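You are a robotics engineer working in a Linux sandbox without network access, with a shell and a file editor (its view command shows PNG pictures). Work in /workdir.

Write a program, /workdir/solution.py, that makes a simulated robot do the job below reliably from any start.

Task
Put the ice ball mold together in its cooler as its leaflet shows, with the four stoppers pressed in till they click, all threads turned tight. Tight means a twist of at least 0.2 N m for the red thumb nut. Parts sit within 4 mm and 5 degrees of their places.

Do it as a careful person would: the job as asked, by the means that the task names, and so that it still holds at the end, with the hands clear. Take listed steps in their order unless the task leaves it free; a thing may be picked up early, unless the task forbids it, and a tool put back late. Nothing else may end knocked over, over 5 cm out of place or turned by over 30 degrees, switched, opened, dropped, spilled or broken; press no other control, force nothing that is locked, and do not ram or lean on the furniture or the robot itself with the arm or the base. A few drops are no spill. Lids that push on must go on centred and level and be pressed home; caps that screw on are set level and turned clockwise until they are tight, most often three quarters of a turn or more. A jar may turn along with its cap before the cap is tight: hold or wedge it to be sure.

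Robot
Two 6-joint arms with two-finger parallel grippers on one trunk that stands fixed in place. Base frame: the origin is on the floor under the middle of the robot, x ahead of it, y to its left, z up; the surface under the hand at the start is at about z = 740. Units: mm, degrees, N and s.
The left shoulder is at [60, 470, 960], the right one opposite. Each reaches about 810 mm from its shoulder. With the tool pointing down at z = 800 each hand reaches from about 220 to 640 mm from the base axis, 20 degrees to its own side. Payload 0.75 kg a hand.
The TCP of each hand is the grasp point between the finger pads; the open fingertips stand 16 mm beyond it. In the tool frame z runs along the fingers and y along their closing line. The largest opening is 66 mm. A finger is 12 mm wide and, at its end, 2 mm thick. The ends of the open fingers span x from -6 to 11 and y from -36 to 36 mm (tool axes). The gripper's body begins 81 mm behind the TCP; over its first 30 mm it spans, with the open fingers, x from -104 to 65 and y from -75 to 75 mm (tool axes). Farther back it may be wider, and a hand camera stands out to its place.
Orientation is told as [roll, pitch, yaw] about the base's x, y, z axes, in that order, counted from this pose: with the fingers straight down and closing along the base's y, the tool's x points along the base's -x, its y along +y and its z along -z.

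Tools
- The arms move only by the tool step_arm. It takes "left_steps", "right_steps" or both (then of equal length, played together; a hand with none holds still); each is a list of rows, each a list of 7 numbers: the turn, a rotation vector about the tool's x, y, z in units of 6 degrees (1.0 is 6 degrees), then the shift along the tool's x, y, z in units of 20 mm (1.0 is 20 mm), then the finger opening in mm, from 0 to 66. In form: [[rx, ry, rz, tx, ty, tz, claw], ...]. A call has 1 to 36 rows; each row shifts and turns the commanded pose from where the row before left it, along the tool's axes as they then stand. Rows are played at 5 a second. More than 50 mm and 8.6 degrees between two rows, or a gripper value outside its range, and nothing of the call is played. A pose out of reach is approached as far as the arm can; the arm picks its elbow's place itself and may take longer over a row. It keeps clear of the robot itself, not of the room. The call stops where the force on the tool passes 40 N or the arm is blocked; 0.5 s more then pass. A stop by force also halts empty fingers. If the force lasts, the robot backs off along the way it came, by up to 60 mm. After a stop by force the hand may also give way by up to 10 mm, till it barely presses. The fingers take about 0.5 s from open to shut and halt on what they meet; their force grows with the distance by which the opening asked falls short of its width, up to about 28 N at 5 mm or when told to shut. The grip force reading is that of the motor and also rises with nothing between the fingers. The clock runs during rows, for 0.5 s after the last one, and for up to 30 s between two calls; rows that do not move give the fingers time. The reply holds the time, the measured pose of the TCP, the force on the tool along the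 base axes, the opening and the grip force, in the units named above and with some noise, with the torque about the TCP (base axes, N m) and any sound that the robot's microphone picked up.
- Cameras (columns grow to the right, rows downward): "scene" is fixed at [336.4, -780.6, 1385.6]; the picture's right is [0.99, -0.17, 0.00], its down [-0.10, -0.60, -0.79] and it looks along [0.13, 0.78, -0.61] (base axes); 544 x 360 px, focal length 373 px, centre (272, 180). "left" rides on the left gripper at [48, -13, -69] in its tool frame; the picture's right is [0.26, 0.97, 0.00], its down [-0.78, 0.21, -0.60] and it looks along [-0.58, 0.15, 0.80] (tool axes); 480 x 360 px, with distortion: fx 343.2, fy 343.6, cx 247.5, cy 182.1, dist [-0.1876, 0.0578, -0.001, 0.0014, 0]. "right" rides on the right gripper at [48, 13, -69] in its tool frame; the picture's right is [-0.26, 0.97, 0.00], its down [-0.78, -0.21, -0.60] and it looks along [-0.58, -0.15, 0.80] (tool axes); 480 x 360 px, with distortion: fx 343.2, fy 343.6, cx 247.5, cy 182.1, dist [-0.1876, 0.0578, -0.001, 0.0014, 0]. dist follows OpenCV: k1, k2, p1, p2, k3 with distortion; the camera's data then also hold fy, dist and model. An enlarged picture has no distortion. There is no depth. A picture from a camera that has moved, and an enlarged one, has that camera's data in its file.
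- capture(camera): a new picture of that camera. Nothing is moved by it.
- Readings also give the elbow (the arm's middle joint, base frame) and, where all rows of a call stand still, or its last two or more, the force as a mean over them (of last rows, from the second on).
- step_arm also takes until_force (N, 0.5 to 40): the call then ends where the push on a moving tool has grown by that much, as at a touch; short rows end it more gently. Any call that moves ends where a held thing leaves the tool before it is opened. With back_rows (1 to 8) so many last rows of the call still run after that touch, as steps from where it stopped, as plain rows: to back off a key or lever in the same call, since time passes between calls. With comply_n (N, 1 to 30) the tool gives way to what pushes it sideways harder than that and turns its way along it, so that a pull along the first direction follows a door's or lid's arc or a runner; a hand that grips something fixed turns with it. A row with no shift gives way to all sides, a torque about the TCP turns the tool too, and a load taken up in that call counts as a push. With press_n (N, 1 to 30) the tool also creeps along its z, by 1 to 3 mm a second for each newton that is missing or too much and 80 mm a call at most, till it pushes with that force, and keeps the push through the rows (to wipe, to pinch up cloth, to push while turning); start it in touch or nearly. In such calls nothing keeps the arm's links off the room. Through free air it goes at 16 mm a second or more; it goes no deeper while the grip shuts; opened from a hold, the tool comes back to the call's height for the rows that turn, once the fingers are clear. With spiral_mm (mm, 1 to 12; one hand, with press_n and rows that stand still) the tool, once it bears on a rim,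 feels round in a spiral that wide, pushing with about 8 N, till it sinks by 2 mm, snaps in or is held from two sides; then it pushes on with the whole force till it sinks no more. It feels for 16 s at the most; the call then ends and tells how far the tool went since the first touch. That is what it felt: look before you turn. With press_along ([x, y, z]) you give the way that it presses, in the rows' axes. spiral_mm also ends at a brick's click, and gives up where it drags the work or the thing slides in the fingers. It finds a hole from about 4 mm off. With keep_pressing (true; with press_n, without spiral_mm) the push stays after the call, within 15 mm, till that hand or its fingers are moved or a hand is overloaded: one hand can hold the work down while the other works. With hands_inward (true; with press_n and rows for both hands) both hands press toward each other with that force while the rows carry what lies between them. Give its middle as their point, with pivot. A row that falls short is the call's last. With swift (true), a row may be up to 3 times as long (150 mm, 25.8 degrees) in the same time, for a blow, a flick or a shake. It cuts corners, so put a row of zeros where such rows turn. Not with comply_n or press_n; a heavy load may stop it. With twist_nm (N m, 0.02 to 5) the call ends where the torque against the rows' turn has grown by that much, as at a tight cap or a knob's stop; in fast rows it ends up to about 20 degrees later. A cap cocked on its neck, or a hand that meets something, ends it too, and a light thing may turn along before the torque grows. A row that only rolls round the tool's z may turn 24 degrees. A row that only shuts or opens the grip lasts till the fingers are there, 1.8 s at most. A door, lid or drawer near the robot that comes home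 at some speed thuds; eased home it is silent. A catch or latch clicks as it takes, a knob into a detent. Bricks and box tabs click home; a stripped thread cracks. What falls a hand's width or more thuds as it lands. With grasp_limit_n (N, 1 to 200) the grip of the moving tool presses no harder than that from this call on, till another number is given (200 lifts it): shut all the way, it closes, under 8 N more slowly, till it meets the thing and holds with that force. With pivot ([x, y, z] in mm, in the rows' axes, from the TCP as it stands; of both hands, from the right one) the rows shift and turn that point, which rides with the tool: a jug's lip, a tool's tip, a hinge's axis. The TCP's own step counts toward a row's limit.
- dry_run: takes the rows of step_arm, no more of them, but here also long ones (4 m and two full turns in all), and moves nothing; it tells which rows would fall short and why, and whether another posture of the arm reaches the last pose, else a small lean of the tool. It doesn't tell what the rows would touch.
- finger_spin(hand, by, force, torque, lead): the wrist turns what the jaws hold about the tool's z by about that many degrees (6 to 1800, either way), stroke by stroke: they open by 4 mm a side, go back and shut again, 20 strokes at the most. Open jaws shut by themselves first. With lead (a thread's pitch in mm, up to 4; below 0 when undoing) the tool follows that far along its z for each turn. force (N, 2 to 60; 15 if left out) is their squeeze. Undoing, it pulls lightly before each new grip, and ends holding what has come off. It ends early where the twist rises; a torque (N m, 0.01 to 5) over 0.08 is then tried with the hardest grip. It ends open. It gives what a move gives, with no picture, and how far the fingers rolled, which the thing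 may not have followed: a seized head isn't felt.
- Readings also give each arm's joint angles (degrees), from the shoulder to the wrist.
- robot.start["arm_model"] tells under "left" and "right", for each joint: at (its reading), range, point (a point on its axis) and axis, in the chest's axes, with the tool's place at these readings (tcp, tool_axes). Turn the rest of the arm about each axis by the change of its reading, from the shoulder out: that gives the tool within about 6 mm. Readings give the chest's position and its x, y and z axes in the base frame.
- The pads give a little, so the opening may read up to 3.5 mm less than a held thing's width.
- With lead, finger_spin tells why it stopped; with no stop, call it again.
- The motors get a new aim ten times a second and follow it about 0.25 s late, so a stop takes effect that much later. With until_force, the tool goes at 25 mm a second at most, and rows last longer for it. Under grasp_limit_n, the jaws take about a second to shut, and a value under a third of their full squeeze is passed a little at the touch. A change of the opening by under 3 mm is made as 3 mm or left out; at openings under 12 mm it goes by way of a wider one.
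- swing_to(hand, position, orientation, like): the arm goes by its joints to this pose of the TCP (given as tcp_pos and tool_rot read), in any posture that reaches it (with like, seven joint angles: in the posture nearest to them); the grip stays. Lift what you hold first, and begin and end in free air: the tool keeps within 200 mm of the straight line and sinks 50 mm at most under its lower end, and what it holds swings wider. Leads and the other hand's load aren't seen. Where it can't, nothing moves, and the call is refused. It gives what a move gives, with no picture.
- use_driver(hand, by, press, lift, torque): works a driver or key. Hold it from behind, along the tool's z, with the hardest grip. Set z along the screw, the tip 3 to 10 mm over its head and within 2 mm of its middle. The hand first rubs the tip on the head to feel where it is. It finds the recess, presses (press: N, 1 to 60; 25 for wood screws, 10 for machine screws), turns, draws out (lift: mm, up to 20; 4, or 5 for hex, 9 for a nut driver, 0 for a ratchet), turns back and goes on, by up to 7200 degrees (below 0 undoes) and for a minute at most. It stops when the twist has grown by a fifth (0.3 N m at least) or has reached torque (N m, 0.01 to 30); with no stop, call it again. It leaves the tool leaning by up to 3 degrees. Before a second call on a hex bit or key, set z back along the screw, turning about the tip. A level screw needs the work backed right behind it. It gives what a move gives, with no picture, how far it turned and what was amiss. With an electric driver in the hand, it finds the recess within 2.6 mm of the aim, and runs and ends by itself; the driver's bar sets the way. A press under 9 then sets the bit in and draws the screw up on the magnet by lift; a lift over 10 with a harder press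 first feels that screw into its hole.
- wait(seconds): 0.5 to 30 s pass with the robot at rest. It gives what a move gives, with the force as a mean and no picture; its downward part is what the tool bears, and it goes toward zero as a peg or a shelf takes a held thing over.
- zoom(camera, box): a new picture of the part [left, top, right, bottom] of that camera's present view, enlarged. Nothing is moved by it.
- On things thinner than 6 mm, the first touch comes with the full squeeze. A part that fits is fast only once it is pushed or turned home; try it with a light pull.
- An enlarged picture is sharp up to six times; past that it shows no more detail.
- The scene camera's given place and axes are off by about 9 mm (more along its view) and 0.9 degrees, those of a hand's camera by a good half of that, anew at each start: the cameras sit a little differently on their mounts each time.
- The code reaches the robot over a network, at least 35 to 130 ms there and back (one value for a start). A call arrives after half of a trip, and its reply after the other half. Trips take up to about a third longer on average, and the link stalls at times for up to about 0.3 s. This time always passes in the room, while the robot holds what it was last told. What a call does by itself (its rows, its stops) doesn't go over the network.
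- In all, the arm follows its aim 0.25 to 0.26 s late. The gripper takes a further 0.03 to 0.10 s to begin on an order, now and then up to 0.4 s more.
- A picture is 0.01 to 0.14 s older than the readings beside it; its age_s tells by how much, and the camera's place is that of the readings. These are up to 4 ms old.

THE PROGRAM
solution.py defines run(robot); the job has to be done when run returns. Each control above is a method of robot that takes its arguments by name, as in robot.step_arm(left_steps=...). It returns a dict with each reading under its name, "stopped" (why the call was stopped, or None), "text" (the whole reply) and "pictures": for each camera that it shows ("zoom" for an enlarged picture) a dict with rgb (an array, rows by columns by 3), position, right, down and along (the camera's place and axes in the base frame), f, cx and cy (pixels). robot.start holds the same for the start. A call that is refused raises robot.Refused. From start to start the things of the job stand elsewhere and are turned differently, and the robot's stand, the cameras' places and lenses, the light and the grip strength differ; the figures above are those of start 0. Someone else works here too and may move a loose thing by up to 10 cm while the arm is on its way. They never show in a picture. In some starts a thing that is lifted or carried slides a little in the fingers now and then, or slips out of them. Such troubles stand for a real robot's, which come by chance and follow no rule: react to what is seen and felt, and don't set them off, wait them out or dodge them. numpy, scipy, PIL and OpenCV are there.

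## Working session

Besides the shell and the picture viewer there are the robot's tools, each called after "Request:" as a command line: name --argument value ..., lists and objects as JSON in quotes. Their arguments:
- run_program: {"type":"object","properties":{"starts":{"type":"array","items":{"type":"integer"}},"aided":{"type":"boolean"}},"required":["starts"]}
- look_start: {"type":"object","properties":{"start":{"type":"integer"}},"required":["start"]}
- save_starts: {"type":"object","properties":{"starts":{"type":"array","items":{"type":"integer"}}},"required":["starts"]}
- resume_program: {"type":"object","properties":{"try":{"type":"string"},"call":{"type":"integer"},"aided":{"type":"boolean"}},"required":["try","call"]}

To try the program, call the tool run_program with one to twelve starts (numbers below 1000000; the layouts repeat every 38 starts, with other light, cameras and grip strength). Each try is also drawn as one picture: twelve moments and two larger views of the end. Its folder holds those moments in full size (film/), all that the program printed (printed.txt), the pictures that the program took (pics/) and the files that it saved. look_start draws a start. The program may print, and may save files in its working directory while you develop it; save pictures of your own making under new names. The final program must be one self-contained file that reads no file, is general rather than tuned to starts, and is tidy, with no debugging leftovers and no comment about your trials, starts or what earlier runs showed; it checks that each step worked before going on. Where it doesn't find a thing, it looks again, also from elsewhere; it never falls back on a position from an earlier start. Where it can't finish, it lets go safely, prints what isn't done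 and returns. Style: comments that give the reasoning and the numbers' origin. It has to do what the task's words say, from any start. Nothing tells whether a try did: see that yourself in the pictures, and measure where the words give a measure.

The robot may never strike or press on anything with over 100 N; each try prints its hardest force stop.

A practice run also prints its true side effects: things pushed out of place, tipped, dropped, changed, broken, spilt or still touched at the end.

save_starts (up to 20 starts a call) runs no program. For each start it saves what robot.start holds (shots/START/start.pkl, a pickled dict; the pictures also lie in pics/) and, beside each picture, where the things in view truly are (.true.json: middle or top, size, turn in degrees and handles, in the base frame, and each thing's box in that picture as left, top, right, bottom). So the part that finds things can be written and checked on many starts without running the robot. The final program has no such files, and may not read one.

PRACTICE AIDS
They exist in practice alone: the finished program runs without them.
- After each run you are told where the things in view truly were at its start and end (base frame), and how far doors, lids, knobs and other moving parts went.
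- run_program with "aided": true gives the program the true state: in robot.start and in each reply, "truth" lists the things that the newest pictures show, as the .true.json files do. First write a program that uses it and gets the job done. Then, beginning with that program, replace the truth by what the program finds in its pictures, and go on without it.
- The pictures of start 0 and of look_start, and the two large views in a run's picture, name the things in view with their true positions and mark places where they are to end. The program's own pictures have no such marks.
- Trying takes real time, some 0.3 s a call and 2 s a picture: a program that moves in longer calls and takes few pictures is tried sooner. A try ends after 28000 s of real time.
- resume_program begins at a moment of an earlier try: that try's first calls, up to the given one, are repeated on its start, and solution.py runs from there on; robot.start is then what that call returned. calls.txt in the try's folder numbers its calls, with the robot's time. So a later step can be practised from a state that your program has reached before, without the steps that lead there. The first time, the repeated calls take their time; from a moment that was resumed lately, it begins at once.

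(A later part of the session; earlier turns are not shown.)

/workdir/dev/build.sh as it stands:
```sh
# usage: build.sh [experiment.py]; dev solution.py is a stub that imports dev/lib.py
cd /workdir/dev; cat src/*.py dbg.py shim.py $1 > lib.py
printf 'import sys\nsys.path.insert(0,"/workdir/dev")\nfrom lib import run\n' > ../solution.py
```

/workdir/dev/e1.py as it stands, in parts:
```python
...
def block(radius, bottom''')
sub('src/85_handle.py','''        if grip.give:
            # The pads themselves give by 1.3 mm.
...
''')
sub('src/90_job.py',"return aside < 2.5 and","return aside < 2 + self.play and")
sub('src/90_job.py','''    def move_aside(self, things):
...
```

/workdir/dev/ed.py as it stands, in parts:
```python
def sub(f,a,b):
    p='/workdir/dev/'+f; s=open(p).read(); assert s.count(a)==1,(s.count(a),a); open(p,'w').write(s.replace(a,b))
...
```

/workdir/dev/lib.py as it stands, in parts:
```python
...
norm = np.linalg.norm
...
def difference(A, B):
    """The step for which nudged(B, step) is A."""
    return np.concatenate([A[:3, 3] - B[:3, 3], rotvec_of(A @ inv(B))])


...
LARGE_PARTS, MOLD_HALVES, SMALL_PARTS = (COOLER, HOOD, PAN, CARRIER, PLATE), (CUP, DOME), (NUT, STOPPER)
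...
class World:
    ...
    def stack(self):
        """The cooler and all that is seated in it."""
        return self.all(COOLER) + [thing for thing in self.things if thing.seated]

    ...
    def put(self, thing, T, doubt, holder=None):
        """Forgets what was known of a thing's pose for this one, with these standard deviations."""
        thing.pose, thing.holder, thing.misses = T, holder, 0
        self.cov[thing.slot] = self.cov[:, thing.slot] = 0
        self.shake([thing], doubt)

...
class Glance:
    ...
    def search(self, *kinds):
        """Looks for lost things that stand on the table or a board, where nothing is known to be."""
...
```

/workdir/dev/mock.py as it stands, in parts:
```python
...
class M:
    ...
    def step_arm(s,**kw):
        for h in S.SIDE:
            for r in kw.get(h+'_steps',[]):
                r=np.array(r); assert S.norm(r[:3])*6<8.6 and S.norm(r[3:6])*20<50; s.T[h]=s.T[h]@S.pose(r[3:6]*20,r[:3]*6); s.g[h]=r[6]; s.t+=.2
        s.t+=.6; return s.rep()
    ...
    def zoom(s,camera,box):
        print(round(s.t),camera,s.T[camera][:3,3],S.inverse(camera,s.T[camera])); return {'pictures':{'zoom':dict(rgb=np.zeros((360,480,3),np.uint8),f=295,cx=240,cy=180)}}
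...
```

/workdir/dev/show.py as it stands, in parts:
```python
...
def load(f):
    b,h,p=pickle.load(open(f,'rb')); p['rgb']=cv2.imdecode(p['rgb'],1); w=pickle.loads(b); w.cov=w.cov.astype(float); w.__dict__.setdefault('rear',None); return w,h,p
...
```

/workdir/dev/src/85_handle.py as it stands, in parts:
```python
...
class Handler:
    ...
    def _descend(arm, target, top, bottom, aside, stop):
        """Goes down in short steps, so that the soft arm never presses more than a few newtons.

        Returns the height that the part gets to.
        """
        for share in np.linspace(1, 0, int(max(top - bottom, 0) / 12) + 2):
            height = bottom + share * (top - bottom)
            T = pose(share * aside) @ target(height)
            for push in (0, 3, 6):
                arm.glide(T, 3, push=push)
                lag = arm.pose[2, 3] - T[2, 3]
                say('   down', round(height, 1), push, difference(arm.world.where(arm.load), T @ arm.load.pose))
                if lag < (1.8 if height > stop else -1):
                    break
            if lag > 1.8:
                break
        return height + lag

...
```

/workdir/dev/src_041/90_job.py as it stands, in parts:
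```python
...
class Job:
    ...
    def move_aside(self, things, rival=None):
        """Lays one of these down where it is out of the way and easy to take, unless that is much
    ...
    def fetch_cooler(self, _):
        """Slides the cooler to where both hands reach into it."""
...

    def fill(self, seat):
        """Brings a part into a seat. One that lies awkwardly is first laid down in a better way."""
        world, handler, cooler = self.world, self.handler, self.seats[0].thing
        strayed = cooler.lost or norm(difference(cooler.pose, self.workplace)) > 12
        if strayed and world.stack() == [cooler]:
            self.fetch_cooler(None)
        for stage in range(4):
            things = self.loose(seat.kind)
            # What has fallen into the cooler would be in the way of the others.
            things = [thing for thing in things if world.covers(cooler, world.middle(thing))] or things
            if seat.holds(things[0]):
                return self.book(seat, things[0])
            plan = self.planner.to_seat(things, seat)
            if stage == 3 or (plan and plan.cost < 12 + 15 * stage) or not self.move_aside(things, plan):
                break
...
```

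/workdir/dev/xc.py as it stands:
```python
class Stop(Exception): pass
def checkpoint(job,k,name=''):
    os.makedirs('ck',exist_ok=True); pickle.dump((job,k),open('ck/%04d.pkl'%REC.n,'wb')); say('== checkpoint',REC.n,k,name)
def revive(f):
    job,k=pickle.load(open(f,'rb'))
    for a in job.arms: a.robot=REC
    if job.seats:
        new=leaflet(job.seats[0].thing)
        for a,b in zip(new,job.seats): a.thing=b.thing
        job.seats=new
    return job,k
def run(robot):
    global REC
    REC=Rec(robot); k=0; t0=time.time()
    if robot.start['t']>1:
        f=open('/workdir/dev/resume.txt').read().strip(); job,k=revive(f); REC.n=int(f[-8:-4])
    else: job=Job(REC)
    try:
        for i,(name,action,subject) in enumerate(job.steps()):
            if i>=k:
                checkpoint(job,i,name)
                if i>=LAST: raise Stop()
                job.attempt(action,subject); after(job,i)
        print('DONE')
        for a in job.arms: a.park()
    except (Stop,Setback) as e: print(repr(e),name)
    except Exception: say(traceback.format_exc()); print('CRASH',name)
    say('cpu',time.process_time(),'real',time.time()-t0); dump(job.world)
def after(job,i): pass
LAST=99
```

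View /workdir/dev/v/a.png

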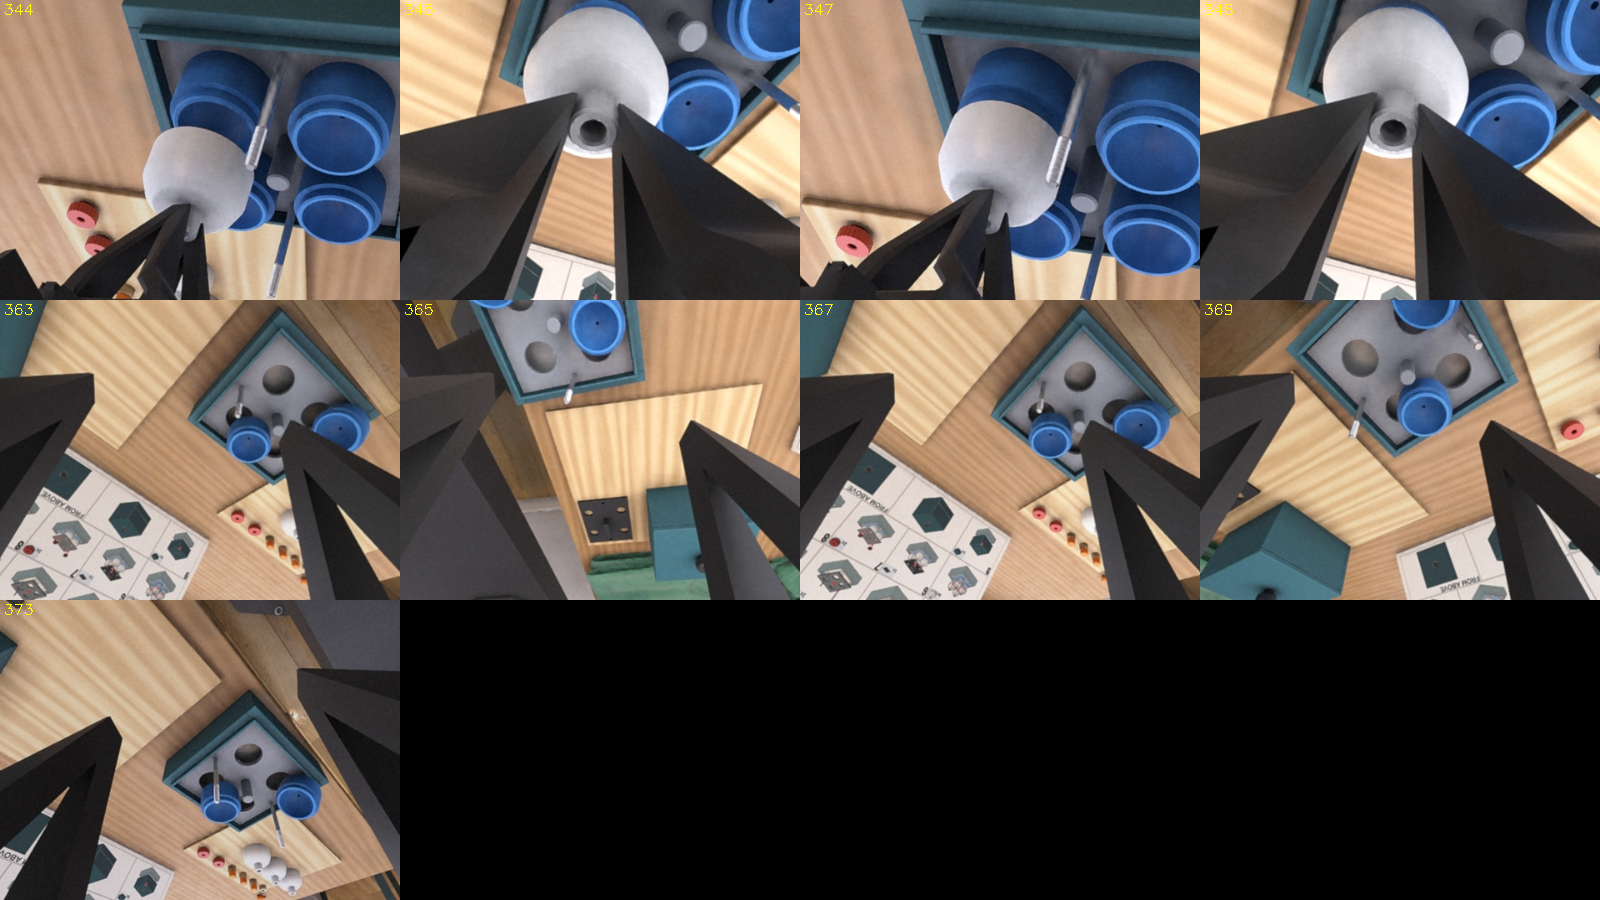

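```bash
cd /workdir && cat > solution.py <<'E'
def run(robot):
    print(robot.start['text'][:1500])
    robot.zoom(camera='right', box=[110,30,330,195])
    robot.zoom(camera='left', box=[90,90,390,315])
    for k in range(3):
        r=robot.wait(seconds=0.5); print({k:v for k,v in r.items() if k.startswith('left_') and 'j' not in k or k in('heard','stopped')})
    robot.zoom(camera='right', box=[110,30,330,195])
E
```

```text
(no output)
```

Request:
resume_program --try "041_start284" --call 314

```text
start 284: the program ran to its end; ended at 522 s after 6 calls; force stops 0; side effects: mo dome4 is still touched; picture: runs/042_start284/film.png
truly, at the start (base frame, mm): mold cooler middle [443.0, 139.0, 768.0], turned -102.0 degrees; water pan middle [352.0, -60.0, 763.0], turned -90.0 degrees; mold carrier middle [516.0, -58.0, 789.0], turned -90.0 degrees; blue mold cup middle [375.0, 490.0, 766.0], turned -90.0 degrees; white mold dome middle [455.0, 490.0, 770.0], turned -90.0 degrees; blue mold cup middle [375.0, 423.0, 766.0], turned -90.0 degrees; white mold dome middle [455.0, 423.0, 770.0], turned -90.0 degrees; blue mold cup middle [375.0, 356.0, 766.0], turned -90.0 degrees; white mold dome middle [455.0, 356.0, 770.0], turned -90.0 degrees; blue mold cup middle [375.0, 289.0, 766.0], turned -90.0 degrees; white mold dome middle [455.0, 289.0, 770.0], turned -90.0 degrees; clamp plate middle [333.0, -250.0, 761.0], turned -90.0 degrees; cooler hood middle [505.0, -249.0, 808.0], turned -90.0 degrees; orange stopper middle [574.0, 556.0, 748.0], turned -132.0 degrees; orange stopper middle [535.0, 460.0, 761.0], turned -90.0 degrees; orange stopper middle [535.0, 418.0, 761.0], turned -90.0 degrees
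truly, at the end (base frame, mm): mold cooler middle [334.0, 121.0, 768.0], turned -89.0 degrees; water pan middle [334.0, 120.0, 765.0], turned 91.0 degrees; mold carrier middle [334.0, 122.0, 821.0], turned -89.0 degrees; blue mold cup middle [300.0, 155.0, 799.0], turned 48.0 degrees; white mold dome middle [455.0, 490.0, 770.0], turned -90.0 degrees; blue mold cup middle [369.0, 157.0, 799.0], turned 74.0 degrees; white mold dome middle [455.0, 423.0, 770.0], turned -90.0 degrees; blue mold cup middle [369.0, 89.0, 799.0], turned 148.0 degrees; white mold dome middle [455.0, 356.0, 770.0], turned -90.0 degrees; blue mold cup middle [301.0, 88.0, 799.0], turned 37.0 degrees; white mold dome middle [369.0, 89.0, 832.0], turned -46.0 degrees; clamp plate middle [333.0, -250.0, 761.0], turned -90.0 degrees; cooler hood middle [505.0, -249.0, 808.0], turned -90.0 degrees; orange stopper middle [574.0, 556.0, 748.0], turned -132.0 degrees; orange stopper middle [535.0, 460.0, 761.0], turned -90.0 degrees; orange stopper middle [535.0, 418.0, 761.0], turned -90.0 degrees
t: 518.4
left_tcp_pos: [373.2, 94.6, 858.4]
left_tool_rot: [1.3, 1.3, 15.6]
left_ft_force: [0.8, -0.8, 4.8]
left_ft_torque: [0.21, 0.07, -0.04]
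left_finger_gap: 14.2
left_grasp_force: 33.6
left_joint angles: [49.9, 34.3, 0.0, 78.4, 0.7, 69.0, 65.2]
left_elbow: [201.0, 303.0, 1174.0]
right_tcp_pos: [280.4, -120.6, 1027.3]
right_tool_rot: [-21.0, -18.5, 112.7]
right_ft_force: [5.2, 7.3, 1.3]
right_ft_torque: [-0.29, 0.06, 0.09]
right_finger_gap: 66.0
right_grasp_force: 0.0
right_joint angles: [56.5, -6.2, 0.0, 107.9, 3.4, 50.8, -54.4]
right_elbow: [74.9, -447.8, 1265.0]
left joints allow a turn about the tool's z of: [240.0, -110.0]
chest position: [0.1, -0.0, 960.1]
chest axes: [[1.0, 0.0, 0.0], [0.0, 1.0, 0.0], [0.0, 0.0, 1.0]]
{'stopped': None, 'left_tcp_pos': [373.2, 94.6, 858.3], 'left_tool_rot': [1.3, 1.3, 15.6], 'left_ft_force': [1.2, 0.1, 5.7], 'left_mean force': [0.93, -0.56, 4.24], 'left_ft_torque': [0.19, 0.07, -0.01], 'left_finger_gap': 14.2, 'left_grasp_force': 33.0, 'left_elbow': [201.0, 303.0, 1174.0]}
{'stopped': None, 'left_tcp_pos': [373.3, 94.5, 858.5], 'left_tool_rot': [1.3, 1.3, 15.6], 'left_ft_force': [0.1, -0.6, 8.6], 'left_mean force': [0.81, -0.48, 7.28], 'left_ft_torque': [0.1, 0.03, 0.0], 'left_finger_gap': 14.2, 'left_grasp_force': 33.1, 'left_elbow': [201.0, 303.0, 1174.0]}
{'stopped': None, 'left_tcp_pos': [373.3, 94.5, 858.6], 'left_tool_rot': [1.3, 1.3, 15.6], 'left_ft_force': [1.1, -0.6, 8.5], 'left_mean force': [0.71, -0.3, 8.14], 'left_ft_torque': [0.12, -0.04, -0.01], 'left_finger_gap': 14.2, 'left_grasp_force': 32.7, 'left_elbow': [201.0, 303.0, 1174.0]}
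```

Request:
resume_program --try "041_start284" --call 315

```text
start 284: the program ran to its end; ended at 523 s after 6 calls; force stops 1, the hardest at 151 N; side effects: mo cup1 on the floor; mo cup2 on the floor; mo dome4 on the floor; picture: runs/043_start284/film.png
truly, at the start (base frame, mm): mold cooler middle [443.0, 139.0, 768.0], turned -102.0 degrees; water pan middle [352.0, -60.0, 763.0], turned -90.0 degrees; mold carrier middle [516.0, -58.0, 789.0], turned -90.0 degrees; blue mold cup middle [375.0, 490.0, 766.0], turned -90.0 degrees; white mold dome middle [455.0, 490.0, 770.0], turned -90.0 degrees; blue mold cup middle [375.0, 423.0, 766.0], turned -90.0 degrees; white mold dome middle [455.0, 423.0, 770.0], turned -90.0 degrees; blue mold cup middle [375.0, 356.0, 766.0], turned -90.0 degrees; white mold dome middle [455.0, 356.0, 770.0], turned -90.0 degrees; blue mold cup middle [375.0, 289.0, 766.0], turned -90.0 degrees; white mold dome middle [455.0, 289.0, 770.0], turned -90.0 degrees; clamp plate middle [333.0, -250.0, 761.0], turned -90.0 degrees; cooler hood middle [505.0, -249.0, 808.0], turned -90.0 degrees; orange stopper middle [574.0, 556.0, 748.0], turned -132.0 degrees; orange stopper middle [535.0, 460.0, 761.0], turned -90.0 degrees; orange stopper middle [535.0, 418.0, 761.0], turned -90.0 degrees
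truly, at the end (base frame, mm): mold cooler middle [333.0, 144.0, 768.0], turned -86.0 degrees; water pan middle [334.0, 143.0, 765.0], turned 94.0 degrees; mold carrier middle [334.0, 144.0, 821.0], turned -86.0 degrees; blue mold cup middle [-112.0, 2891.0, 28.0], turned -56.0 degrees; white mold dome middle [455.0, 490.0, 770.0], turned -90.0 degrees; blue mold cup middle [-404.0, 2197.0, 28.0], turned -92.0 degrees; white mold dome middle [457.0, 423.0, 770.0], turned -88.0 degrees; blue mold cup middle [375.0, 138.0, 804.0], turned 159.0 degrees; white mold dome middle [455.0, 356.0, 770.0], turned -90.0 degrees; blue mold cup middle [284.0, 194.0, 809.0], turned -5.0 degrees; white mold dome middle [477.0, 66.0, 22.0], turned -31.0 degrees; clamp plate middle [333.0, -250.0, 761.0], turned -90.0 degrees; cooler hood middle [505.0, -249.0, 808.0], turned -90.0 degrees; orange stopper middle [574.0, 556.0, 748.0], turned -132.0 degrees; orange stopper middle [535.0, 460.0, 761.0], turned -90.0 degrees; orange stopper middle [535.0, 418.0, 761.0], turned -90.0 degrees
t: 519.9
left_tcp_pos: [377.2, 67.5, 884.6]
left_tool_rot: [-4.4, 0.5, 15.7]
left_ft_force: [1.4, -1.9, -4.4]
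left_ft_torque: [0.23, 0.05, -0.07]
left_finger_gap: 0.0
left_grasp_force: 23.2
left_joint angles: [50.9, 33.3, 0.0, 75.1, 2.4, 67.8, 65.8]
left_elbow: [195.0, 304.0, 1178.0]
right_tcp_pos: [280.6, -120.7, 1027.7]
right_tool_rot: [-21.1, -18.5, 112.7]
right_ft_force: [1.2, 0.3, 1.0]
right_ft_torque: [-0.08, 0.16, 0.04]
right_finger_gap: 66.0
right_grasp_force: 0.0
right_joint angles: [56.4, -6.2, 0.0, 107.9, 3.4, 50.8, -54.3]
right_elbow: [74.9, -447.8, 1265.0]
left joints allow a turn about the tool's z of: [240.0, -110.0]
chest position: [0.1, -0.0, 960.1]
chest axes: [[1.0, 0.0, 0.0], [0.0, 1.0, 0.0], [0.0, 0.0, 1.0]]
heard: thud
stops so far: 1, the hardest at 151 N
stopped in row 2 (left hand): the force on the tool passed its limit at 151 N (the readings are from after the stop); the commanded pose is now the measured one
{'stopped': None, 'left_tcp_pos': [377.1, 67.0, 884.9], 'left_tool_rot': [-4.5, 0.5, 15.7], 'left_ft_force': [1.0, -0.6, -4.7], 'left_mean force': [1.37, -1.54, -5.09], 'left_ft_torque': [0.2, 0.07, 0.01], 'left_finger_gap': 0.0, 'left_grasp_force': 22.5, 'left_elbow': [195.0, 304.0, 1178.0], 'heard': 'thud, thud, thud, thud'}
{'stopped': None, 'left_tcp_pos': [377.1, 67.0, 884.9], 'left_tool_rot': [-4.5, 0.5, 15.7], 'left_ft_force': [0.6, -1.2, -4.6], 'left_mean force': [1.17, -1.1, -4.98], 'left_ft_torque': [0.17, 0.03, -0.05], 'left_finger_gap': 0.0, 'left_grasp_force': 22.4, 'left_elbow': [195.0, 304.0, 1178.0], 'heard': 'thud, thud'}
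{'stopped': None, 'left_tcp_pos': [377.1, 67.0, 884.9], 'left_tool_rot': [-4.5, 0.5, 15.7], 'left_ft_force': [1.3, -2.0, -5.8], 'left_mean force': [1.54, -1.15, -5.13], 'left_ft_torque': [0.21, 0.03, -0.04], 'left_finger_gap': 0.0, 'left_grasp_force': 22.7, 'left_elbow': [195.0, 304.0, 1178.0]}
```

```bash
cd /workdir && cat > solution.py <<'E'
import numpy as np
def run(robot):
    rng=np.random.default_rng(0); at=np.zeros(3)
    for k in range(120):
        to=np.array([0,0,1.5]) if k<3 else np.r_[rng.normal(0,.7,2),rng.uniform(-1,3)]
        r=robot.step_arm(left_steps=[[0,0,0,*((to-at)/20),0],[0]*7]); at=to
        if k<6 or k%20==0 or r['stopped']: print(k,r['t'],r['left_tcp_pos'],r['left_ft_force'],r['left_finger_gap'],r['stopped'])
        if r['stopped']: break
E
cd dev; cat > t42.py <<'E'
# lags in the last step of _descend by kind
import glob,re,collections,numpy as np
D=collections.defaultdict(list)
for f in glob.glob('/workdir/runs/03[578]_*/log.txt'):
    kind=None; cur=[]
    for l in open(f):
        m=re.search(r'plan (.*?) (left|right)',l)
        if m: kind=m[1]; cur=[]
        m=re.search(r' down (\S+) (\d) \[(.*)\]',l)
        if m:
            v=np.array(m[3].split(),float); cur=(cur if m[2]!='0' else [])+[v]
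        m=re.search(r'rests \w+ \[(.*)\]',l)
        if m and len(cur)==3: D[kind].append([c[2] for c in cur]+[np.hypot(*cur[0][:2]),np.hypot(*cur[2][:2])]+list(map(float,m[1].split())))
np.set_printoptions(precision=2,suppress=True,linewidth=150)
for k,v in D.items():
    print(k,len(v)); print(np.percentile(v,[0,10,50,90,100],axis=0))
E
python3 t42.py
```

```text
water pan 32
[[-0.68 -0.74 -1.76  0.06  0.31  0.2  -1.46  0.16]
 [-0.04 -0.44 -0.8   0.35  0.45  0.42 -0.73  0.41]
 [ 1.26  0.21  0.09  1.07  1.1   0.89 -0.16  0.83]
 [ 2.68  2.13  1.91  1.86  1.65  1.99  1.16  1.7 ]
 [ 4.87  4.84  4.77  2.59  1.86  2.46  2.14  2.81]]
carrier 35
[[-0.06 -0.44 -0.55  0.22  0.36  0.18 -0.14  0.04]
 [ 0.47  0.03 -0.07  0.27  0.4   0.37  0.08  0.06]
 [ 1.51  0.5   0.45  0.84  0.7   0.91  0.3   0.14]
 [ 3.36  1.72  1.01  1.19  1.26  1.29  0.45  0.34]
 [ 4.98  3.28  2.07  1.95  1.74  1.39  0.81  0.41]]
cup 139
[[-0.99 -0.99 -1.32  0.04  0.03  0.05 -0.12  0.02]
 [-0.12 -0.34 -0.42  0.24  0.19  0.25 -0.03  0.08]
 [ 0.47  0.03 -0.01  0.71  0.59  0.62  0.07  0.15]
 [ 2.02  1.11  0.99  1.39  1.2   0.97  0.17  0.25]
 [ 2.98  2.34  2.24  2.52  2.31  3.73  2.71  3.85]]
dome 134
[[-0.81 -0.94 -1.58  0.12  0.09  0.05 -0.29  0.05]
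 [-0.26 -0.65 -0.67  0.3   0.26  0.19 -0.14  0.16]
 [ 0.41 -0.28 -0.21  0.73  0.55  0.43 -0.06  0.24]
 [ 1.82  0.04  0.03  1.25  0.96  0.67  0.05  0.32]
 [ 3.49  1.69  0.54  1.82  1.74  0.97  0.12  0.38]]
clamp plate 35
[[-0.28 -0.59 -1.07  0.18  0.11  0.09 -0.2   0.08]
 [ 0.26 -0.3  -0.67  0.24  0.23  0.24  0.    0.12]
 [ 0.68  0.18 -0.09  0.53  0.59  0.55  0.23  0.23]
 [ 2.85  0.52  0.16  1.24  0.91  1.01  0.33  0.77]
 [ 5.47  1.57  0.55  1.61  1.11  1.15  0.57  1.03]]
hood 33
[[-0.82 -0.75 -0.74  0.16  0.22  0.18  0.27  0.08]
 [ 0.14 -0.09 -0.32  0.32  0.41  0.35  2.5   0.14]
 [ 0.89  0.4   0.28  0.85  0.72  0.62  3.17  0.32]
 [ 2.6   0.99  0.82  1.5   1.75  1.    3.65  0.59]
 [ 5.45  3.33  2.79  3.95  3.81  1.56  3.7   1.1 ]]
thumb nut 27
[[-0.72 -0.93 -3.09  0.25  0.29  0.02  5.72  0.05]
 [ 0.06 -0.74 -2.99  0.38  0.49  0.12  5.81  0.11]
 [ 1.35 -0.23 -1.81  0.69  0.7   0.21  5.92  0.24]
 [ 3.91  0.5  -0.61  1.35  1.12  0.34  6.07  0.42]
 [ 4.62  4.48 -0.03  2.1   1.29  0.52  6.12  0.59]]
stopper 49
[[-0.82 -1.   -3.79  0.08  0.07  0.04  1.15  0.01]
 [-0.08 -0.85 -3.16  0.19  0.24  0.13  1.29  0.05]
 [ 1.   -0.22 -2.08  0.54  0.52  0.28  1.4   0.16]
 [ 2.73  1.66 -0.02  1.38  1.02  0.56  1.57  0.3 ]
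 [ 3.57  2.66  1.8   2.81  2.45  2.83  7.25  4.96]]
```

Request:
resume_program --try "041_start284" --call 314

```text
start 284: the program ran to its end; ended at 636 s after 120 calls; force stops 0; side effects: mo dome4 is still touched; picture: runs/044_start284/film.png
truly, at the start (base frame, mm): mold cooler middle [443.0, 139.0, 768.0], turned -102.0 degrees; water pan middle [352.0, -60.0, 763.0], turned -90.0 degrees; mold carrier middle [516.0, -58.0, 789.0], turned -90.0 degrees; blue mold cup middle [375.0, 490.0, 766.0], turned -90.0 degrees; white mold dome middle [455.0, 490.0, 770.0], turned -90.0 degrees; blue mold cup middle [375.0, 423.0, 766.0], turned -90.0 degrees; white mold dome middle [455.0, 423.0, 770.0], turned -90.0 degrees; blue mold cup middle [375.0, 356.0, 766.0], turned -90.0 degrees; white mold dome middle [455.0, 356.0, 770.0], turned -90.0 degrees; blue mold cup middle [375.0, 289.0, 766.0], turned -90.0 degrees; white mold dome middle [455.0, 289.0, 770.0], turned -90.0 degrees; clamp plate middle [333.0, -250.0, 761.0], turned -90.0 degrees; cooler hood middle [505.0, -249.0, 808.0], turned -90.0 degrees; orange stopper middle [574.0, 556.0, 748.0], turned -132.0 degrees; orange stopper middle [535.0, 460.0, 761.0], turned -90.0 degrees; orange stopper middle [535.0, 418.0, 761.0], turned -90.0 degrees
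truly, at the end (base frame, mm): mold cooler middle [334.0, 121.0, 768.0], turned -89.0 degrees; water pan middle [334.0, 120.0, 765.0], turned 91.0 degrees; mold carrier middle [334.0, 122.0, 821.0], turned -89.0 degrees; blue mold cup middle [300.0, 155.0, 799.0], turned 48.0 degrees; white mold dome middle [455.0, 490.0, 770.0], turned -90.0 degrees; blue mold cup middle [369.0, 157.0, 799.0], turned 74.0 degrees; white mold dome middle [455.0, 423.0, 770.0], turned -90.0 degrees; blue mold cup middle [369.0, 88.0, 799.0], turned 146.0 degrees; white mold dome middle [455.0, 356.0, 770.0], turned -90.0 degrees; blue mold cup middle [301.0, 87.0, 799.0], turned 36.0 degrees; white mold dome middle [369.0, 88.0, 832.0], turned -48.0 degrees; clamp plate middle [333.0, -250.0, 761.0], turned -90.0 degrees; cooler hood middle [505.0, -249.0, 808.0], turned -90.0 degrees; orange stopper middle [574.0, 556.0, 748.0], turned -132.0 degrees; orange stopper middle [535.0, 460.0, 761.0], turned -90.0 degrees; orange stopper middle [535.0, 418.0, 761.0], turned -90.0 degrees
0 519.4 [373.4, 94.5, 858.5] [4.1, -4.4, 11.3] 14.2 None
1 520.4 [373.4, 94.4, 858.6] [4.7, -4.2, 10.5] 14.2 None
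2 521.4 [373.4, 94.4, 858.6] [3.3, -2.5, 9.5] 14.2 None
3 522.4 [373.4, 94.4, 858.6] [1.9, -1.7, 6.4] 14.2 None
4 523.4 [373.5, 94.3, 858.6] [2.7, -2.7, 10.3] 14.2 None
5 524.3 [373.5, 94.4, 858.6] [1.1, -1.0, 7.6] 14.2 None
20 539.2 [373.5, 94.2, 858.6] [-3.4, 3.1, 5.2] 14.0 None
40 558.8 [373.6, 94.0, 858.5] [-2.4, 4.2, 6.1] 14.0 None
60 578.3 [373.5, 94.0, 858.5] [4.2, -4.8, 7.9] 14.0 None
80 597.9 [373.2, 94.0, 858.5] [-7.2, 7.4, 7.2] 14.0 None
100 617.4 [373.4, 93.7, 858.5] [1.7, -1.9, 7.3] 14.0 None
```

```bash
cd /workdir/dev && export OMP_NUM_THREADS=1 OPENBLAS_NUM_THREADS=1; sh build.sh xc.py; cat > t43.py <<'E'
import glob,collections
from show import *
for d in sorted(glob.glob('/workdir/runs/03[578]_*')):
    M=collections.defaultdict(lambda:(0,))
    for f in sorted(glob.glob(d+'/g/*.pkl')):
        w=pickle.loads(pickle.load(open(f,'rb'))[0])
        for t in w.things:
            if t.seated and t.misses>1: M[t.kind.name]=max(M[t.kind.name],(t.misses,f[-8:-4],sum(x.seated for x in w.things)))
    print(d[-12:],len(glob.glob(d+'/g/*.pkl')),dict(M))
E
python3 t43.py; cat dbg.py shim.py
```

```text
035_start155 298 {}
035_start156 296 {}
035_start159 303 {}
035_start164 302 {}
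035_start165 300 {'carrier': (2, '0275', 5)}
035_start167 312 {}
035_start171 302 {}
035_start173 291 {}
035_start175 310 {'carrier': (2, '0251', 5), 'clamp plate': (2, '0562', 12), 'stopper': (4, '0886', 15)}
035_start177 74 {}
035_start178 279 {}
035_start188 288 {}
037_start229 310 {'clamp plate': (3, '0657', 13), 'thumb nut': (6, '0658', 13)}
037_start233 299 {}
037_start234 297 {}
037_start237 294 {}
037_start238 286 {}
037_start239 303 {}
037_start242 325 {}
037_start244 309 {'thumb nut': (3, '0994', 15), 'stopper': (3, '0994', 15)}
037_start246 309 {}
037_start248 295 {}
037_start250 294 {}
037_start252 299 {}
038_start228 293 {}
038_start230 305 {}
038_start245 305 {}
038_start255 301 {}
038_start257 293 {'carrier': (3, '0839', 13)}
038_start258 291 {}
038_start259 294 {}
038_start260 291 {}
038_start261 305 {'thumb nut': (2, '0492', 12), 'clamp plate': (2, '0505', 12)}
038_start262 289 {}
038_start263 293 {}
038_start265 306 {}
import pickle, time, sys, os
np.set_printoptions(precision=2, suppress=True, linewidth=200)
def overlay(g,rgb,k=1):
    im=cv2.resize(np.ascontiguousarray(rgb),None,fx=k,fy=k,interpolation=cv2.INTER_CUBIC); w=g.world; back=inv(g.camera); K=[(t,back@w.where(t)) for t in w.known() if g.in_frame(t)]
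    for t,T in K:
        s=Sighting.__new__(Sighting); s.view,s.shape,s.pose=g.view,t.shape,T; s.others=[(o.shape,inv(U)) for o,U in K if o is not t and o.kind not in BOARDS and norm(U[:3,3]-T[:3,3])<t.shape.reach+o.shape.reach+60]
        s._choose_edges(); U=g.view.project(apply(T,t.shape.point[s.index]))
        for u,o in zip(U,s.outline): cv2.circle(im,tuple(np.round((u+0.5)*k-0.5).astype(int).tolist()),0 if k<2 else 1,((0,255,0) if t.seen else (255,0,0)) if o else (255,0,255),-1)
    cs,_=cv2.findContours(cv2.resize(g.view.clear,None,fx=k,fy=k),cv2.RETR_LIST,cv2.CHAIN_APPROX_SIMPLE); cv2.drawContours(im,cs,-1,(255,255,0),1)
    return im
def _kind(name): return next(k for k in globals().values() if isinstance(k,Kind) and k.name==name)
def _shape(name): return _kind(name).shape
Kind.__reduce__=lambda s:(_kind,(s.name,))
def _sq(name,q): return _shape(name) if q==1 else Shape(*_shape(name).sweeps,squash=q)
Shape.__reduce__=lambda s:(_sq,(next(k.name for k in globals().values() if isinstance(k,Kind) and k.body is s.sweeps[0]),s.scale[1]))
def flute(g,t,Ns=(24,)):
    T=g.world.where(t); T=pose(T[:3,3]); a=np.arange(0,360,1.)*RAD; out=np.c_[np.cos(a),np.sin(a),0*a]; eye=apply(inv(T),g.camera[:3,3]); v=0
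    for z in (8,10,12):
        px=g.view.project(apply(inv(g.camera)@T,12.7*out+UP*z)); v=v+np.log(g.view.sample(g.view.image,px)[:,0]+8)
    wt=np.clip(out@unit(eye*(1,1,0))-.6,0,1); v=v-np.convolve(np.r_[v[-7:],v,v[:7]],np.ones(15)/15,'valid')
    c=[np.sum(wt*v*np.exp(1j*N*a))/wt.sum() for N in Ns]
    return [(round(abs(x),3),round(np.angle(x)/RAD/N,1)) for x,N in zip(c,Ns)]
def tipdepth(g,t):
    """height of the rod's far top edge over the bore's near rim, in the vertical plane through the axis"""
    T=pose(g.world.where(t)[:3,3]); eye=apply(inv(T),g.camera[:3,3])-UP*15; side=unit(np.cross(UP,eye)); xs=np.linspace(-.6,.6,7); zs=np.arange(5,26,.01)
    im=View.sample(g.view.image,g.view.project(apply(inv(g.camera)@T,xs[None,:,None]*side+zs[:,None,None]*UP)),cv2.INTER_CUBIC).mean(1); k=eye[2]/norm(eye[:2])
    G=np.gradient(cv2.GaussianBlur(im[:,1:2],(1,0),0,sigmaY=8)[:,0])
    def edge(z,s):
        m=abs(zs-z)<1.1; v=np.clip(s*G[m]-.5*(s*G[m]).max(),0,None); return (v*zs[m]).sum()/v.sum()
    return edge(15.6+2.05*k,-1)-2.05*k-(edge(15-4.1*k,1)+4.1*k)

# ---- dev shim
import json, traceback, glob, re
START=int((re.findall(r'start(\d+)',os.getcwd())+['1'])[0])
cv2.setNumThreads(1)
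class Rec:
    def __init__(s,robot): s.r=robot; s.start=robot.start; s.Refused=robot.Refused; s.n=0; s.log=[]; s.t=0; s.truth=robot.start.get('truth')
    def __getattr__(s,name):
        if name.startswith('__'): raise AttributeError(name)
        def f(**kw):
            s.n+=1; r=getattr(s.r,name)(**kw); s.t=r.get('t',s.t); s.last=r; s.truth=r.get('truth') or s.truth
            s.log.append((name,kw,{k:v for k,v in r.items() if k!='pictures'}))
            extra={k:v for k,v in r.items() if not k.startswith(('left','right','chest')) and k not in('t','text','pictures','truth','stops so far') and not k.startswith('stopped ') and v is not None and (not hasattr(v,'__len__') or len(v))}
            if extra and name!='zoom': say('  [%s]'%name,extra)
            return r
        return f
REC=None; LOG=None
def say(*a):
    global LOG
    if REC is None: return print(*a) if 'v=1' in sys.argv else None
    LOG=LOG or open('log.txt','w'); print('%4d %4.0f'%(REC.n,REC.t),*a,file=LOG,flush=True)
_pic0=Arm.picture; _sight0=Glance.sight
def _sg(self,t,within=np.inf):
    f=_sight0(self,t,within); s=f[0]
    if within==np.inf and s.share>.3 and (s.support<.5 or s.fill<.3 or s.surprise>25): say('    miss %s share %.2f sup %.2f fill %.2f sur %.0f'%(t,s.share,s.support,s.fill,s.surprise))
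    return f
Glance.sight=_sg
def _picture(self,*a,**k):
    p=_pic0(self,*a,**k); os.makedirs('g',exist_ok=True); w=self.world; c=w.cov; w.cov=c.astype(np.float32); before=pickle.dumps(w); w.cov=c
    pickle.dump((before,self.hand,{k:(cv2.imencode('.jpg',v,[cv2.IMWRITE_JPEG_QUALITY,97,cv2.IMWRITE_JPEG_SAMPLING_FACTOR,cv2.IMWRITE_JPEG_SAMPLING_FACTOR_444])[1] if k=='rgb' else v) for k,v in p.items()}),open('g/%04d.pkl'%REC.n,'wb'))
    return p
Arm.picture=_picture
Arm.__getstate__=lambda s:{k:v for k,v in s.__dict__.items() if k!='robot'}
def dump(w):
    for t in w.known(): T=w.where(t); say('   ',t,T[:3,3],round(heading(T[:,0]),1),round(lean_of(T),1))

_play0=Arm.play
def _play(self,path,rest=0,push=0.,**o):
    q0=self.joints.copy(); known=self.aim_known; b=self.bias.copy(); _play0(self,path,rest,push,**o)
    if path and REC: pickle.dump(dict(n=REC.n,hand=self.hand,q0=q0,path=np.array(path),aim=inverse(self.hand,self.aim),q=self.joints.copy(),push=push,rest=rest,known=known,bias=b,load=self.load and self.load.kind.name,F=self.reply[self.hand+'_ft_force']),open('moves.pkl','ab'))
Arm.play=_play
```

```bash
cd /workdir/dev && export OMP_NUM_THREADS=1 OPENBLAS_NUM_THREADS=1; python3 - <<'E'
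from ed import *
f='src/85_handle.py'
sub(f,'''        Returns the height that the part gets to.
        """
''','''        A part that rests by its weight is pushed only while it lags. One that is to be fastened
        is pushed on as far as it goes. Returns the height that the part gets to.
        """
        last_lag = -1 if stop else 1
''')
sub(f,'''(1.8 if height > stop else -1)''','''(1.8 if height > stop else last_lag)''')
f='src/90_job.py'
sub(f,'''    def fill(self, seat):
        """Brings a part into a seat. One that lies awkwardly is first laid down in a better way."""
        world, handler, cooler = self.world, self.handler, self.seats[0].thing
        strayed = cooler.lost or norm(difference(cooler.pose, self.workplace)) > 12
        if strayed and world.stack() == [cooler]:
            self.fetch_cooler(None)
''','''    def mend(self, seats):
        """Puts right what has come undone since these seats were filled."""
        cooler = seats[0].thing
        strayed = cooler.lost or norm(difference(cooler.pose, self.workplace)) > 12
        if strayed and self.world.stack() == [cooler]:
            self.fetch_cooler(None)
        # Only the light mold halves can be knocked out, and two clear pictures must agree on it.
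        for seat in self.seats:
            if seat.thing and seat.kind in MOLD_HALVES and seat.thing.misses >= 6:
                seat.thing.seated, seat.thing.may_have_tipped = False, True
                seat.thing = None
        for seat in seats:
            if not seat.thing:
                self.fill(seat)

    def fill(self, seat):
        """Brings a part into a seat. One that lies awkwardly is first laid down in a better way."""
        world, handler, cooler = self.world, self.handler, self.seats[0].thing
        self.mend(self.seats[:self.seats.index(seat)])
''')
E
cat > xm.py <<'E'
exec(open('/workdir/dev/xc.py').read())
LAST=13
def after(job,i):
    # secretly takes a seated cup and a seated dome out again
    if i!=9: return
    w=job.world
    for s in (job.seats[6],job.seats[7]):
        t=s.thing; T=t.pose; t.seated=False
        assert job.move_aside([t])
        t.seated=True; w.put(t,T,np.ones(6)*.5)
E
sh build.sh xm.py; ls ../runs/038_start259/ck | head -12;  grep "checkpoint" ../runs/038_start259/log.txt | sed -n 8,12p
```

```text
0000.pkl
0068.pkl
0110.pkl
0151.pkl
0194.pkl
0229.pkl
0259.pkl
0289.pkl
0326.pkl
0357.pkl
0388.pkl
0420.pkl
 289  484 == checkpoint 289 7 setting a cup in its place
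 326  532 == checkpoint 326 8 setting a dome in its place
 357  573 == checkpoint 357 9 setting a dome in its place
 388  619 == checkpoint 388 10 setting a dome in its place
 420  664 == checkpoint 420 11 setting a dome in its place
```

```bash
cd /workdir/dev && echo /workdir/runs/038_start259/ck/0357.pkl > resume.txt; cat ../solution.py; df -h /workdir | tail -1; du -sh /workdir/runs
```

```text
import sys
sys.path.insert(0,"/workdir/dev")
from lib import run
/dev/vda        252G   11G   71G  14% /
9.3G	/workdir/runs
```

Request:
resume_program --try "038_start259" --call 357

```text
start 259: the program ran to its end; ended at 673 s after 63 calls; force stops 1, the hardest at 40 N; side effects: mo dome3 is still touched; picture: runs/045_start259/film.png
truly, at the start (base frame, mm): mold cooler middle [592.0, 110.0, 768.0], turned 5.0 degrees; water pan middle [394.0, -41.0, 763.0], turned -158.0 degrees; mold carrier middle [587.0, -75.0, 789.0], turned -90.0 degrees; blue mold cup middle [425.0, 490.0, 766.0], turned -90.0 degrees; white mold dome middle [505.0, 490.0, 770.0], turned -90.0 degrees; blue mold cup middle [425.0, 423.0, 766.0], turned -90.0 degrees; white mold dome middle [505.0, 423.0, 770.0], turned -90.0 degrees; blue mold cup middle [425.0, 356.0, 766.0], turned -90.0 degrees; white mold dome middle [505.0, 356.0, 770.0], turned -90.0 degrees; blue mold cup middle [392.0, 270.0, 766.0], turned -65.0 degrees; white mold dome middle [517.0, 242.0, 768.0], turned -102.0 degrees; clamp plate middle [403.0, -265.0, 761.0], turned -90.0 degrees; cooler hood middle [575.0, -265.0, 808.0], turned -90.0 degrees; orange stopper middle [637.0, 529.0, 748.0], turned -57.0 degrees; orange stopper middle [585.0, 460.0, 761.0], turned -90.0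 degrees; orange stopper middle [585.0, 418.0, 761.0], turned -90.0 degrees
truly, at the end (base frame, mm): mold cooler middle [380.0, 106.0, 768.0], turned 1.0 degrees; water pan middle [380.0, 106.0, 765.0], turned -89.0 degrees; mold carrier middle [381.0, 106.0, 821.0], turned -89.0 degrees; blue mold cup middle [449.0, 288.0, 762.0], turned 142.0 degrees; white mold dome middle [348.0, 72.0, 832.0], turned 52.0 degrees; blue mold cup middle [416.0, 140.0, 799.0], turned -41.0 degrees; white mold dome middle [505.0, 423.0, 770.0], turned -90.0 degrees; blue mold cup middle [348.0, 72.0, 799.0], turned 149.0 degrees; white mold dome middle [449.0, 288.0, 792.0], turned 67.0 degrees; blue mold cup middle [416.0, 73.0, 799.0], turned -96.0 degrees; white mold dome middle [517.0, 242.0, 768.0], turned -102.0 degrees; clamp plate middle [403.0, -265.0, 761.0], turned -90.0 degrees; cooler hood middle [575.0, -265.0, 808.0], turned -90.0 degrees; orange stopper middle [637.0, 529.0, 748.0], turned -57.0 degrees; orange stopper middle [585.0, 460.0, 761.0], turned -90.0 degrees; orange stopper middle [585.0, 418.0, 761.0], turned -90.0 degrees
Setback('the left arm stopped: stopped in row 2 (left hand): the force on the tool passed its limit at 40 N (the readings are from after the stop); the commanded pose is now the measured one') setting a dome in its place
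```

```bash
cd /workdir/dev && cat > xm.py <<'E'
exec(open('/workdir/dev/xc.py').read())
LAST=13
def after(job,i):
    # secretly takes a seated cup and a seated dome out again
    if i!=9: return
    w=job.world; L=[(s.thing,s.thing.pose) for s in (job.seats[6],job.seats[7])]
    for t,T in L:
        t.seated=False; assert job.move_aside([t])
    for t,T in L:
        t.seated=True; w.put(t,T,np.ones(6)*.5)
E
sh build.sh xm.py
```

```text
(no output)
```

Request:
resume_program --try "038_start259" --call 357

```text
start 259: the program ran to its end; ended at 970 s after 254 calls; force stops 0; side effects: none; picture: runs/046_start259/film.png
truly, at the start (base frame, mm): mold cooler middle [592.0, 110.0, 768.0], turned 5.0 degrees; water pan middle [394.0, -41.0, 763.0], turned -158.0 degrees; mold carrier middle [587.0, -75.0, 789.0], turned -90.0 degrees; blue mold cup middle [425.0, 490.0, 766.0], turned -90.0 degrees; white mold dome middle [505.0, 490.0, 770.0], turned -90.0 degrees; blue mold cup middle [425.0, 423.0, 766.0], turned -90.0 degrees; white mold dome middle [505.0, 423.0, 770.0], turned -90.0 degrees; blue mold cup middle [425.0, 356.0, 766.0], turned -90.0 degrees; white mold dome middle [505.0, 356.0, 770.0], turned -90.0 degrees; blue mold cup middle [392.0, 270.0, 766.0], turned -65.0 degrees; white mold dome middle [517.0, 242.0, 768.0], turned -102.0 degrees; clamp plate middle [403.0, -265.0, 761.0], turned -90.0 degrees; cooler hood middle [575.0, -265.0, 808.0], turned -90.0 degrees; orange stopper middle [637.0, 529.0, 748.0], turned -57.0 degrees; orange stopper middle [585.0, 460.0, 761.0], turned -90.0 degrees; orange stopper middle [585.0, 418.0, 761.0], turned -90.0 degrees
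truly, at the end (base frame, mm): mold cooler middle [380.0, 106.0, 768.0], turned 1.0 degrees; mold carrier middle [381.0, 106.0, 821.0], turned -89.0 degrees; blue mold cup middle [347.0, 139.0, 799.0], turned -59.0 degrees; white mold dome middle [348.0, 71.0, 832.0], turned 54.0 degrees; blue mold cup middle [415.0, 140.0, 799.0], turned -41.0 degrees; white mold dome middle [416.0, 140.0, 832.0], turned 104.0 degrees; blue mold cup middle [348.0, 71.0, 799.0], turned 149.0 degrees; white mold dome middle [416.0, 72.0, 832.0], turned -127.0 degrees; blue mold cup middle [416.0, 73.0, 799.0], turned -95.0 degrees; white mold dome middle [347.0, 139.0, 832.0], turned -178.0 degrees; clamp plate middle [382.0, 106.0, 854.0], turned 91.0 degrees; cooler hood middle [575.0, -265.0, 808.0], turned -90.0 degrees; orange stopper middle [637.0, 529.0, 748.0], turned -57.0 degrees; orange stopper middle [585.0, 460.0, 761.0], turned -90.0 degrees; orange stopper middle [585.0, 418.0, 761.0], turned -90.0 degrees; orange stopper middle [585.0, 376.0, 761.0], turned -90.0 degrees
Stop() setting a thumb nut in its place
```

```bash
cd /workdir/dev && ./lg 46 259 | head -70
```

```text
 357    0 == checkpoint 357 9 setting a dome in its place
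 359  578 plan dome left 0.1 [501.19 490.5  748.11] 0 lean 0 0 to [345.49  70.59 809.93] 0
 366  592    took dome gap 15.0 [ 0.72  0.46  0.94 -0.04  0.09 -0.03]
 388  618    rests False [ 0.2  -0.02  0.26]
 388  618 plan cup left 3.7 [343.51 139.01 780.86] 0 lean 5 5 to [441.   288.83 748.  ] 0
 396  633    took cup gap 42.2 [ 0.07  0.57 -0.58 -0.12  0.02 -0.25]
 408  653 plan dome left 2.5 [413.39  72.59 810.01] 0 lean 0 0 to [511.   328.83 748.  ] 0
 415  666    took dome gap 14.6 [ 0.53 -0.22 -0.27 -0.06 -0.23  0.1 ]
 427  682 == checkpoint 427 10 setting a dome in its place
 427  682 plan dome left 0.1 [501.45 423.16 748.11] 0 lean 0 0 to [413.12 139.95 810.02] 0
 434  692    took dome gap 14.6 [-0.41 -0.01  1.51 -0.07 -0.32  0.08]
 456  716    rests False [ 0.42 -0.1   0.22]
 456  716 == checkpoint 456 11 setting a dome in its place
 463  734    locate cup [421.58 290.75 760.  ] (array([441.74, 288.47, 766.55]), 0)
 463  734 plan cup left 1.6 [441.83 288.49 748.55] 0 lean 15 15 to [344.38 139.02 780.87] 0
 472  753    unsettled 2.079491883415554
 473  756    took cup gap 42.8 [-2.66  0.66 -1.53  0.06  0.35 -0.06]
 495  783    rests False [ 0.63 -0.06  0.28]
 505  812    locate dome [717.22 -20.63 749.15] not there
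 512  839    locate dome [520.86 335.05 757.15] (array([511.31, 329.18, 770.6 ]), 0)
 512  839 plan dome left 0.1 [511.43 329.21 748.1 ] 0 lean 0 0 to [413.71  72.46 810.08] 0
 522  861    took dome gap 15.0 [ 0.1  -0.29  0.92 -0.01 -0.02 -0.37]
 541  883    rests False [ 0.27 -0.07  0.29]
 541  883 plan dome left 0.2 [514.23 247.29 746.23] 13 lean 8 5 to [344.82 139.05 809.86] 0
 549  895    took dome gap 14.6 [ 0.12  0.09  0.8   0.1   0.06 -0.08]
 568  915    rests False [ 0.61 -0.14  0.3 ]
 568  915 == checkpoint 568 12 setting a clamp plate in its place
 568  915 plan clamp plate right 4.5 [ 402.63 -266.43  748.1 ] 0 lean 30 30 to [378.83 105.39 840.89] 0
 579  933    took clamp plate gap 11.2 [-0.6  -0.77 -1.5  -0.01  0.01  0.33]
 611  970    rests False [0.46 0.26 0.41]
 611  970 == checkpoint 611 13 setting a thumb nut in its place
 611  970 cpu 34.92750758 real 742.2565171718597
```

```bash
cd /workdir/dev && sh build.sh xc.py; cp -r src src_047
```

```text
(no output)
```

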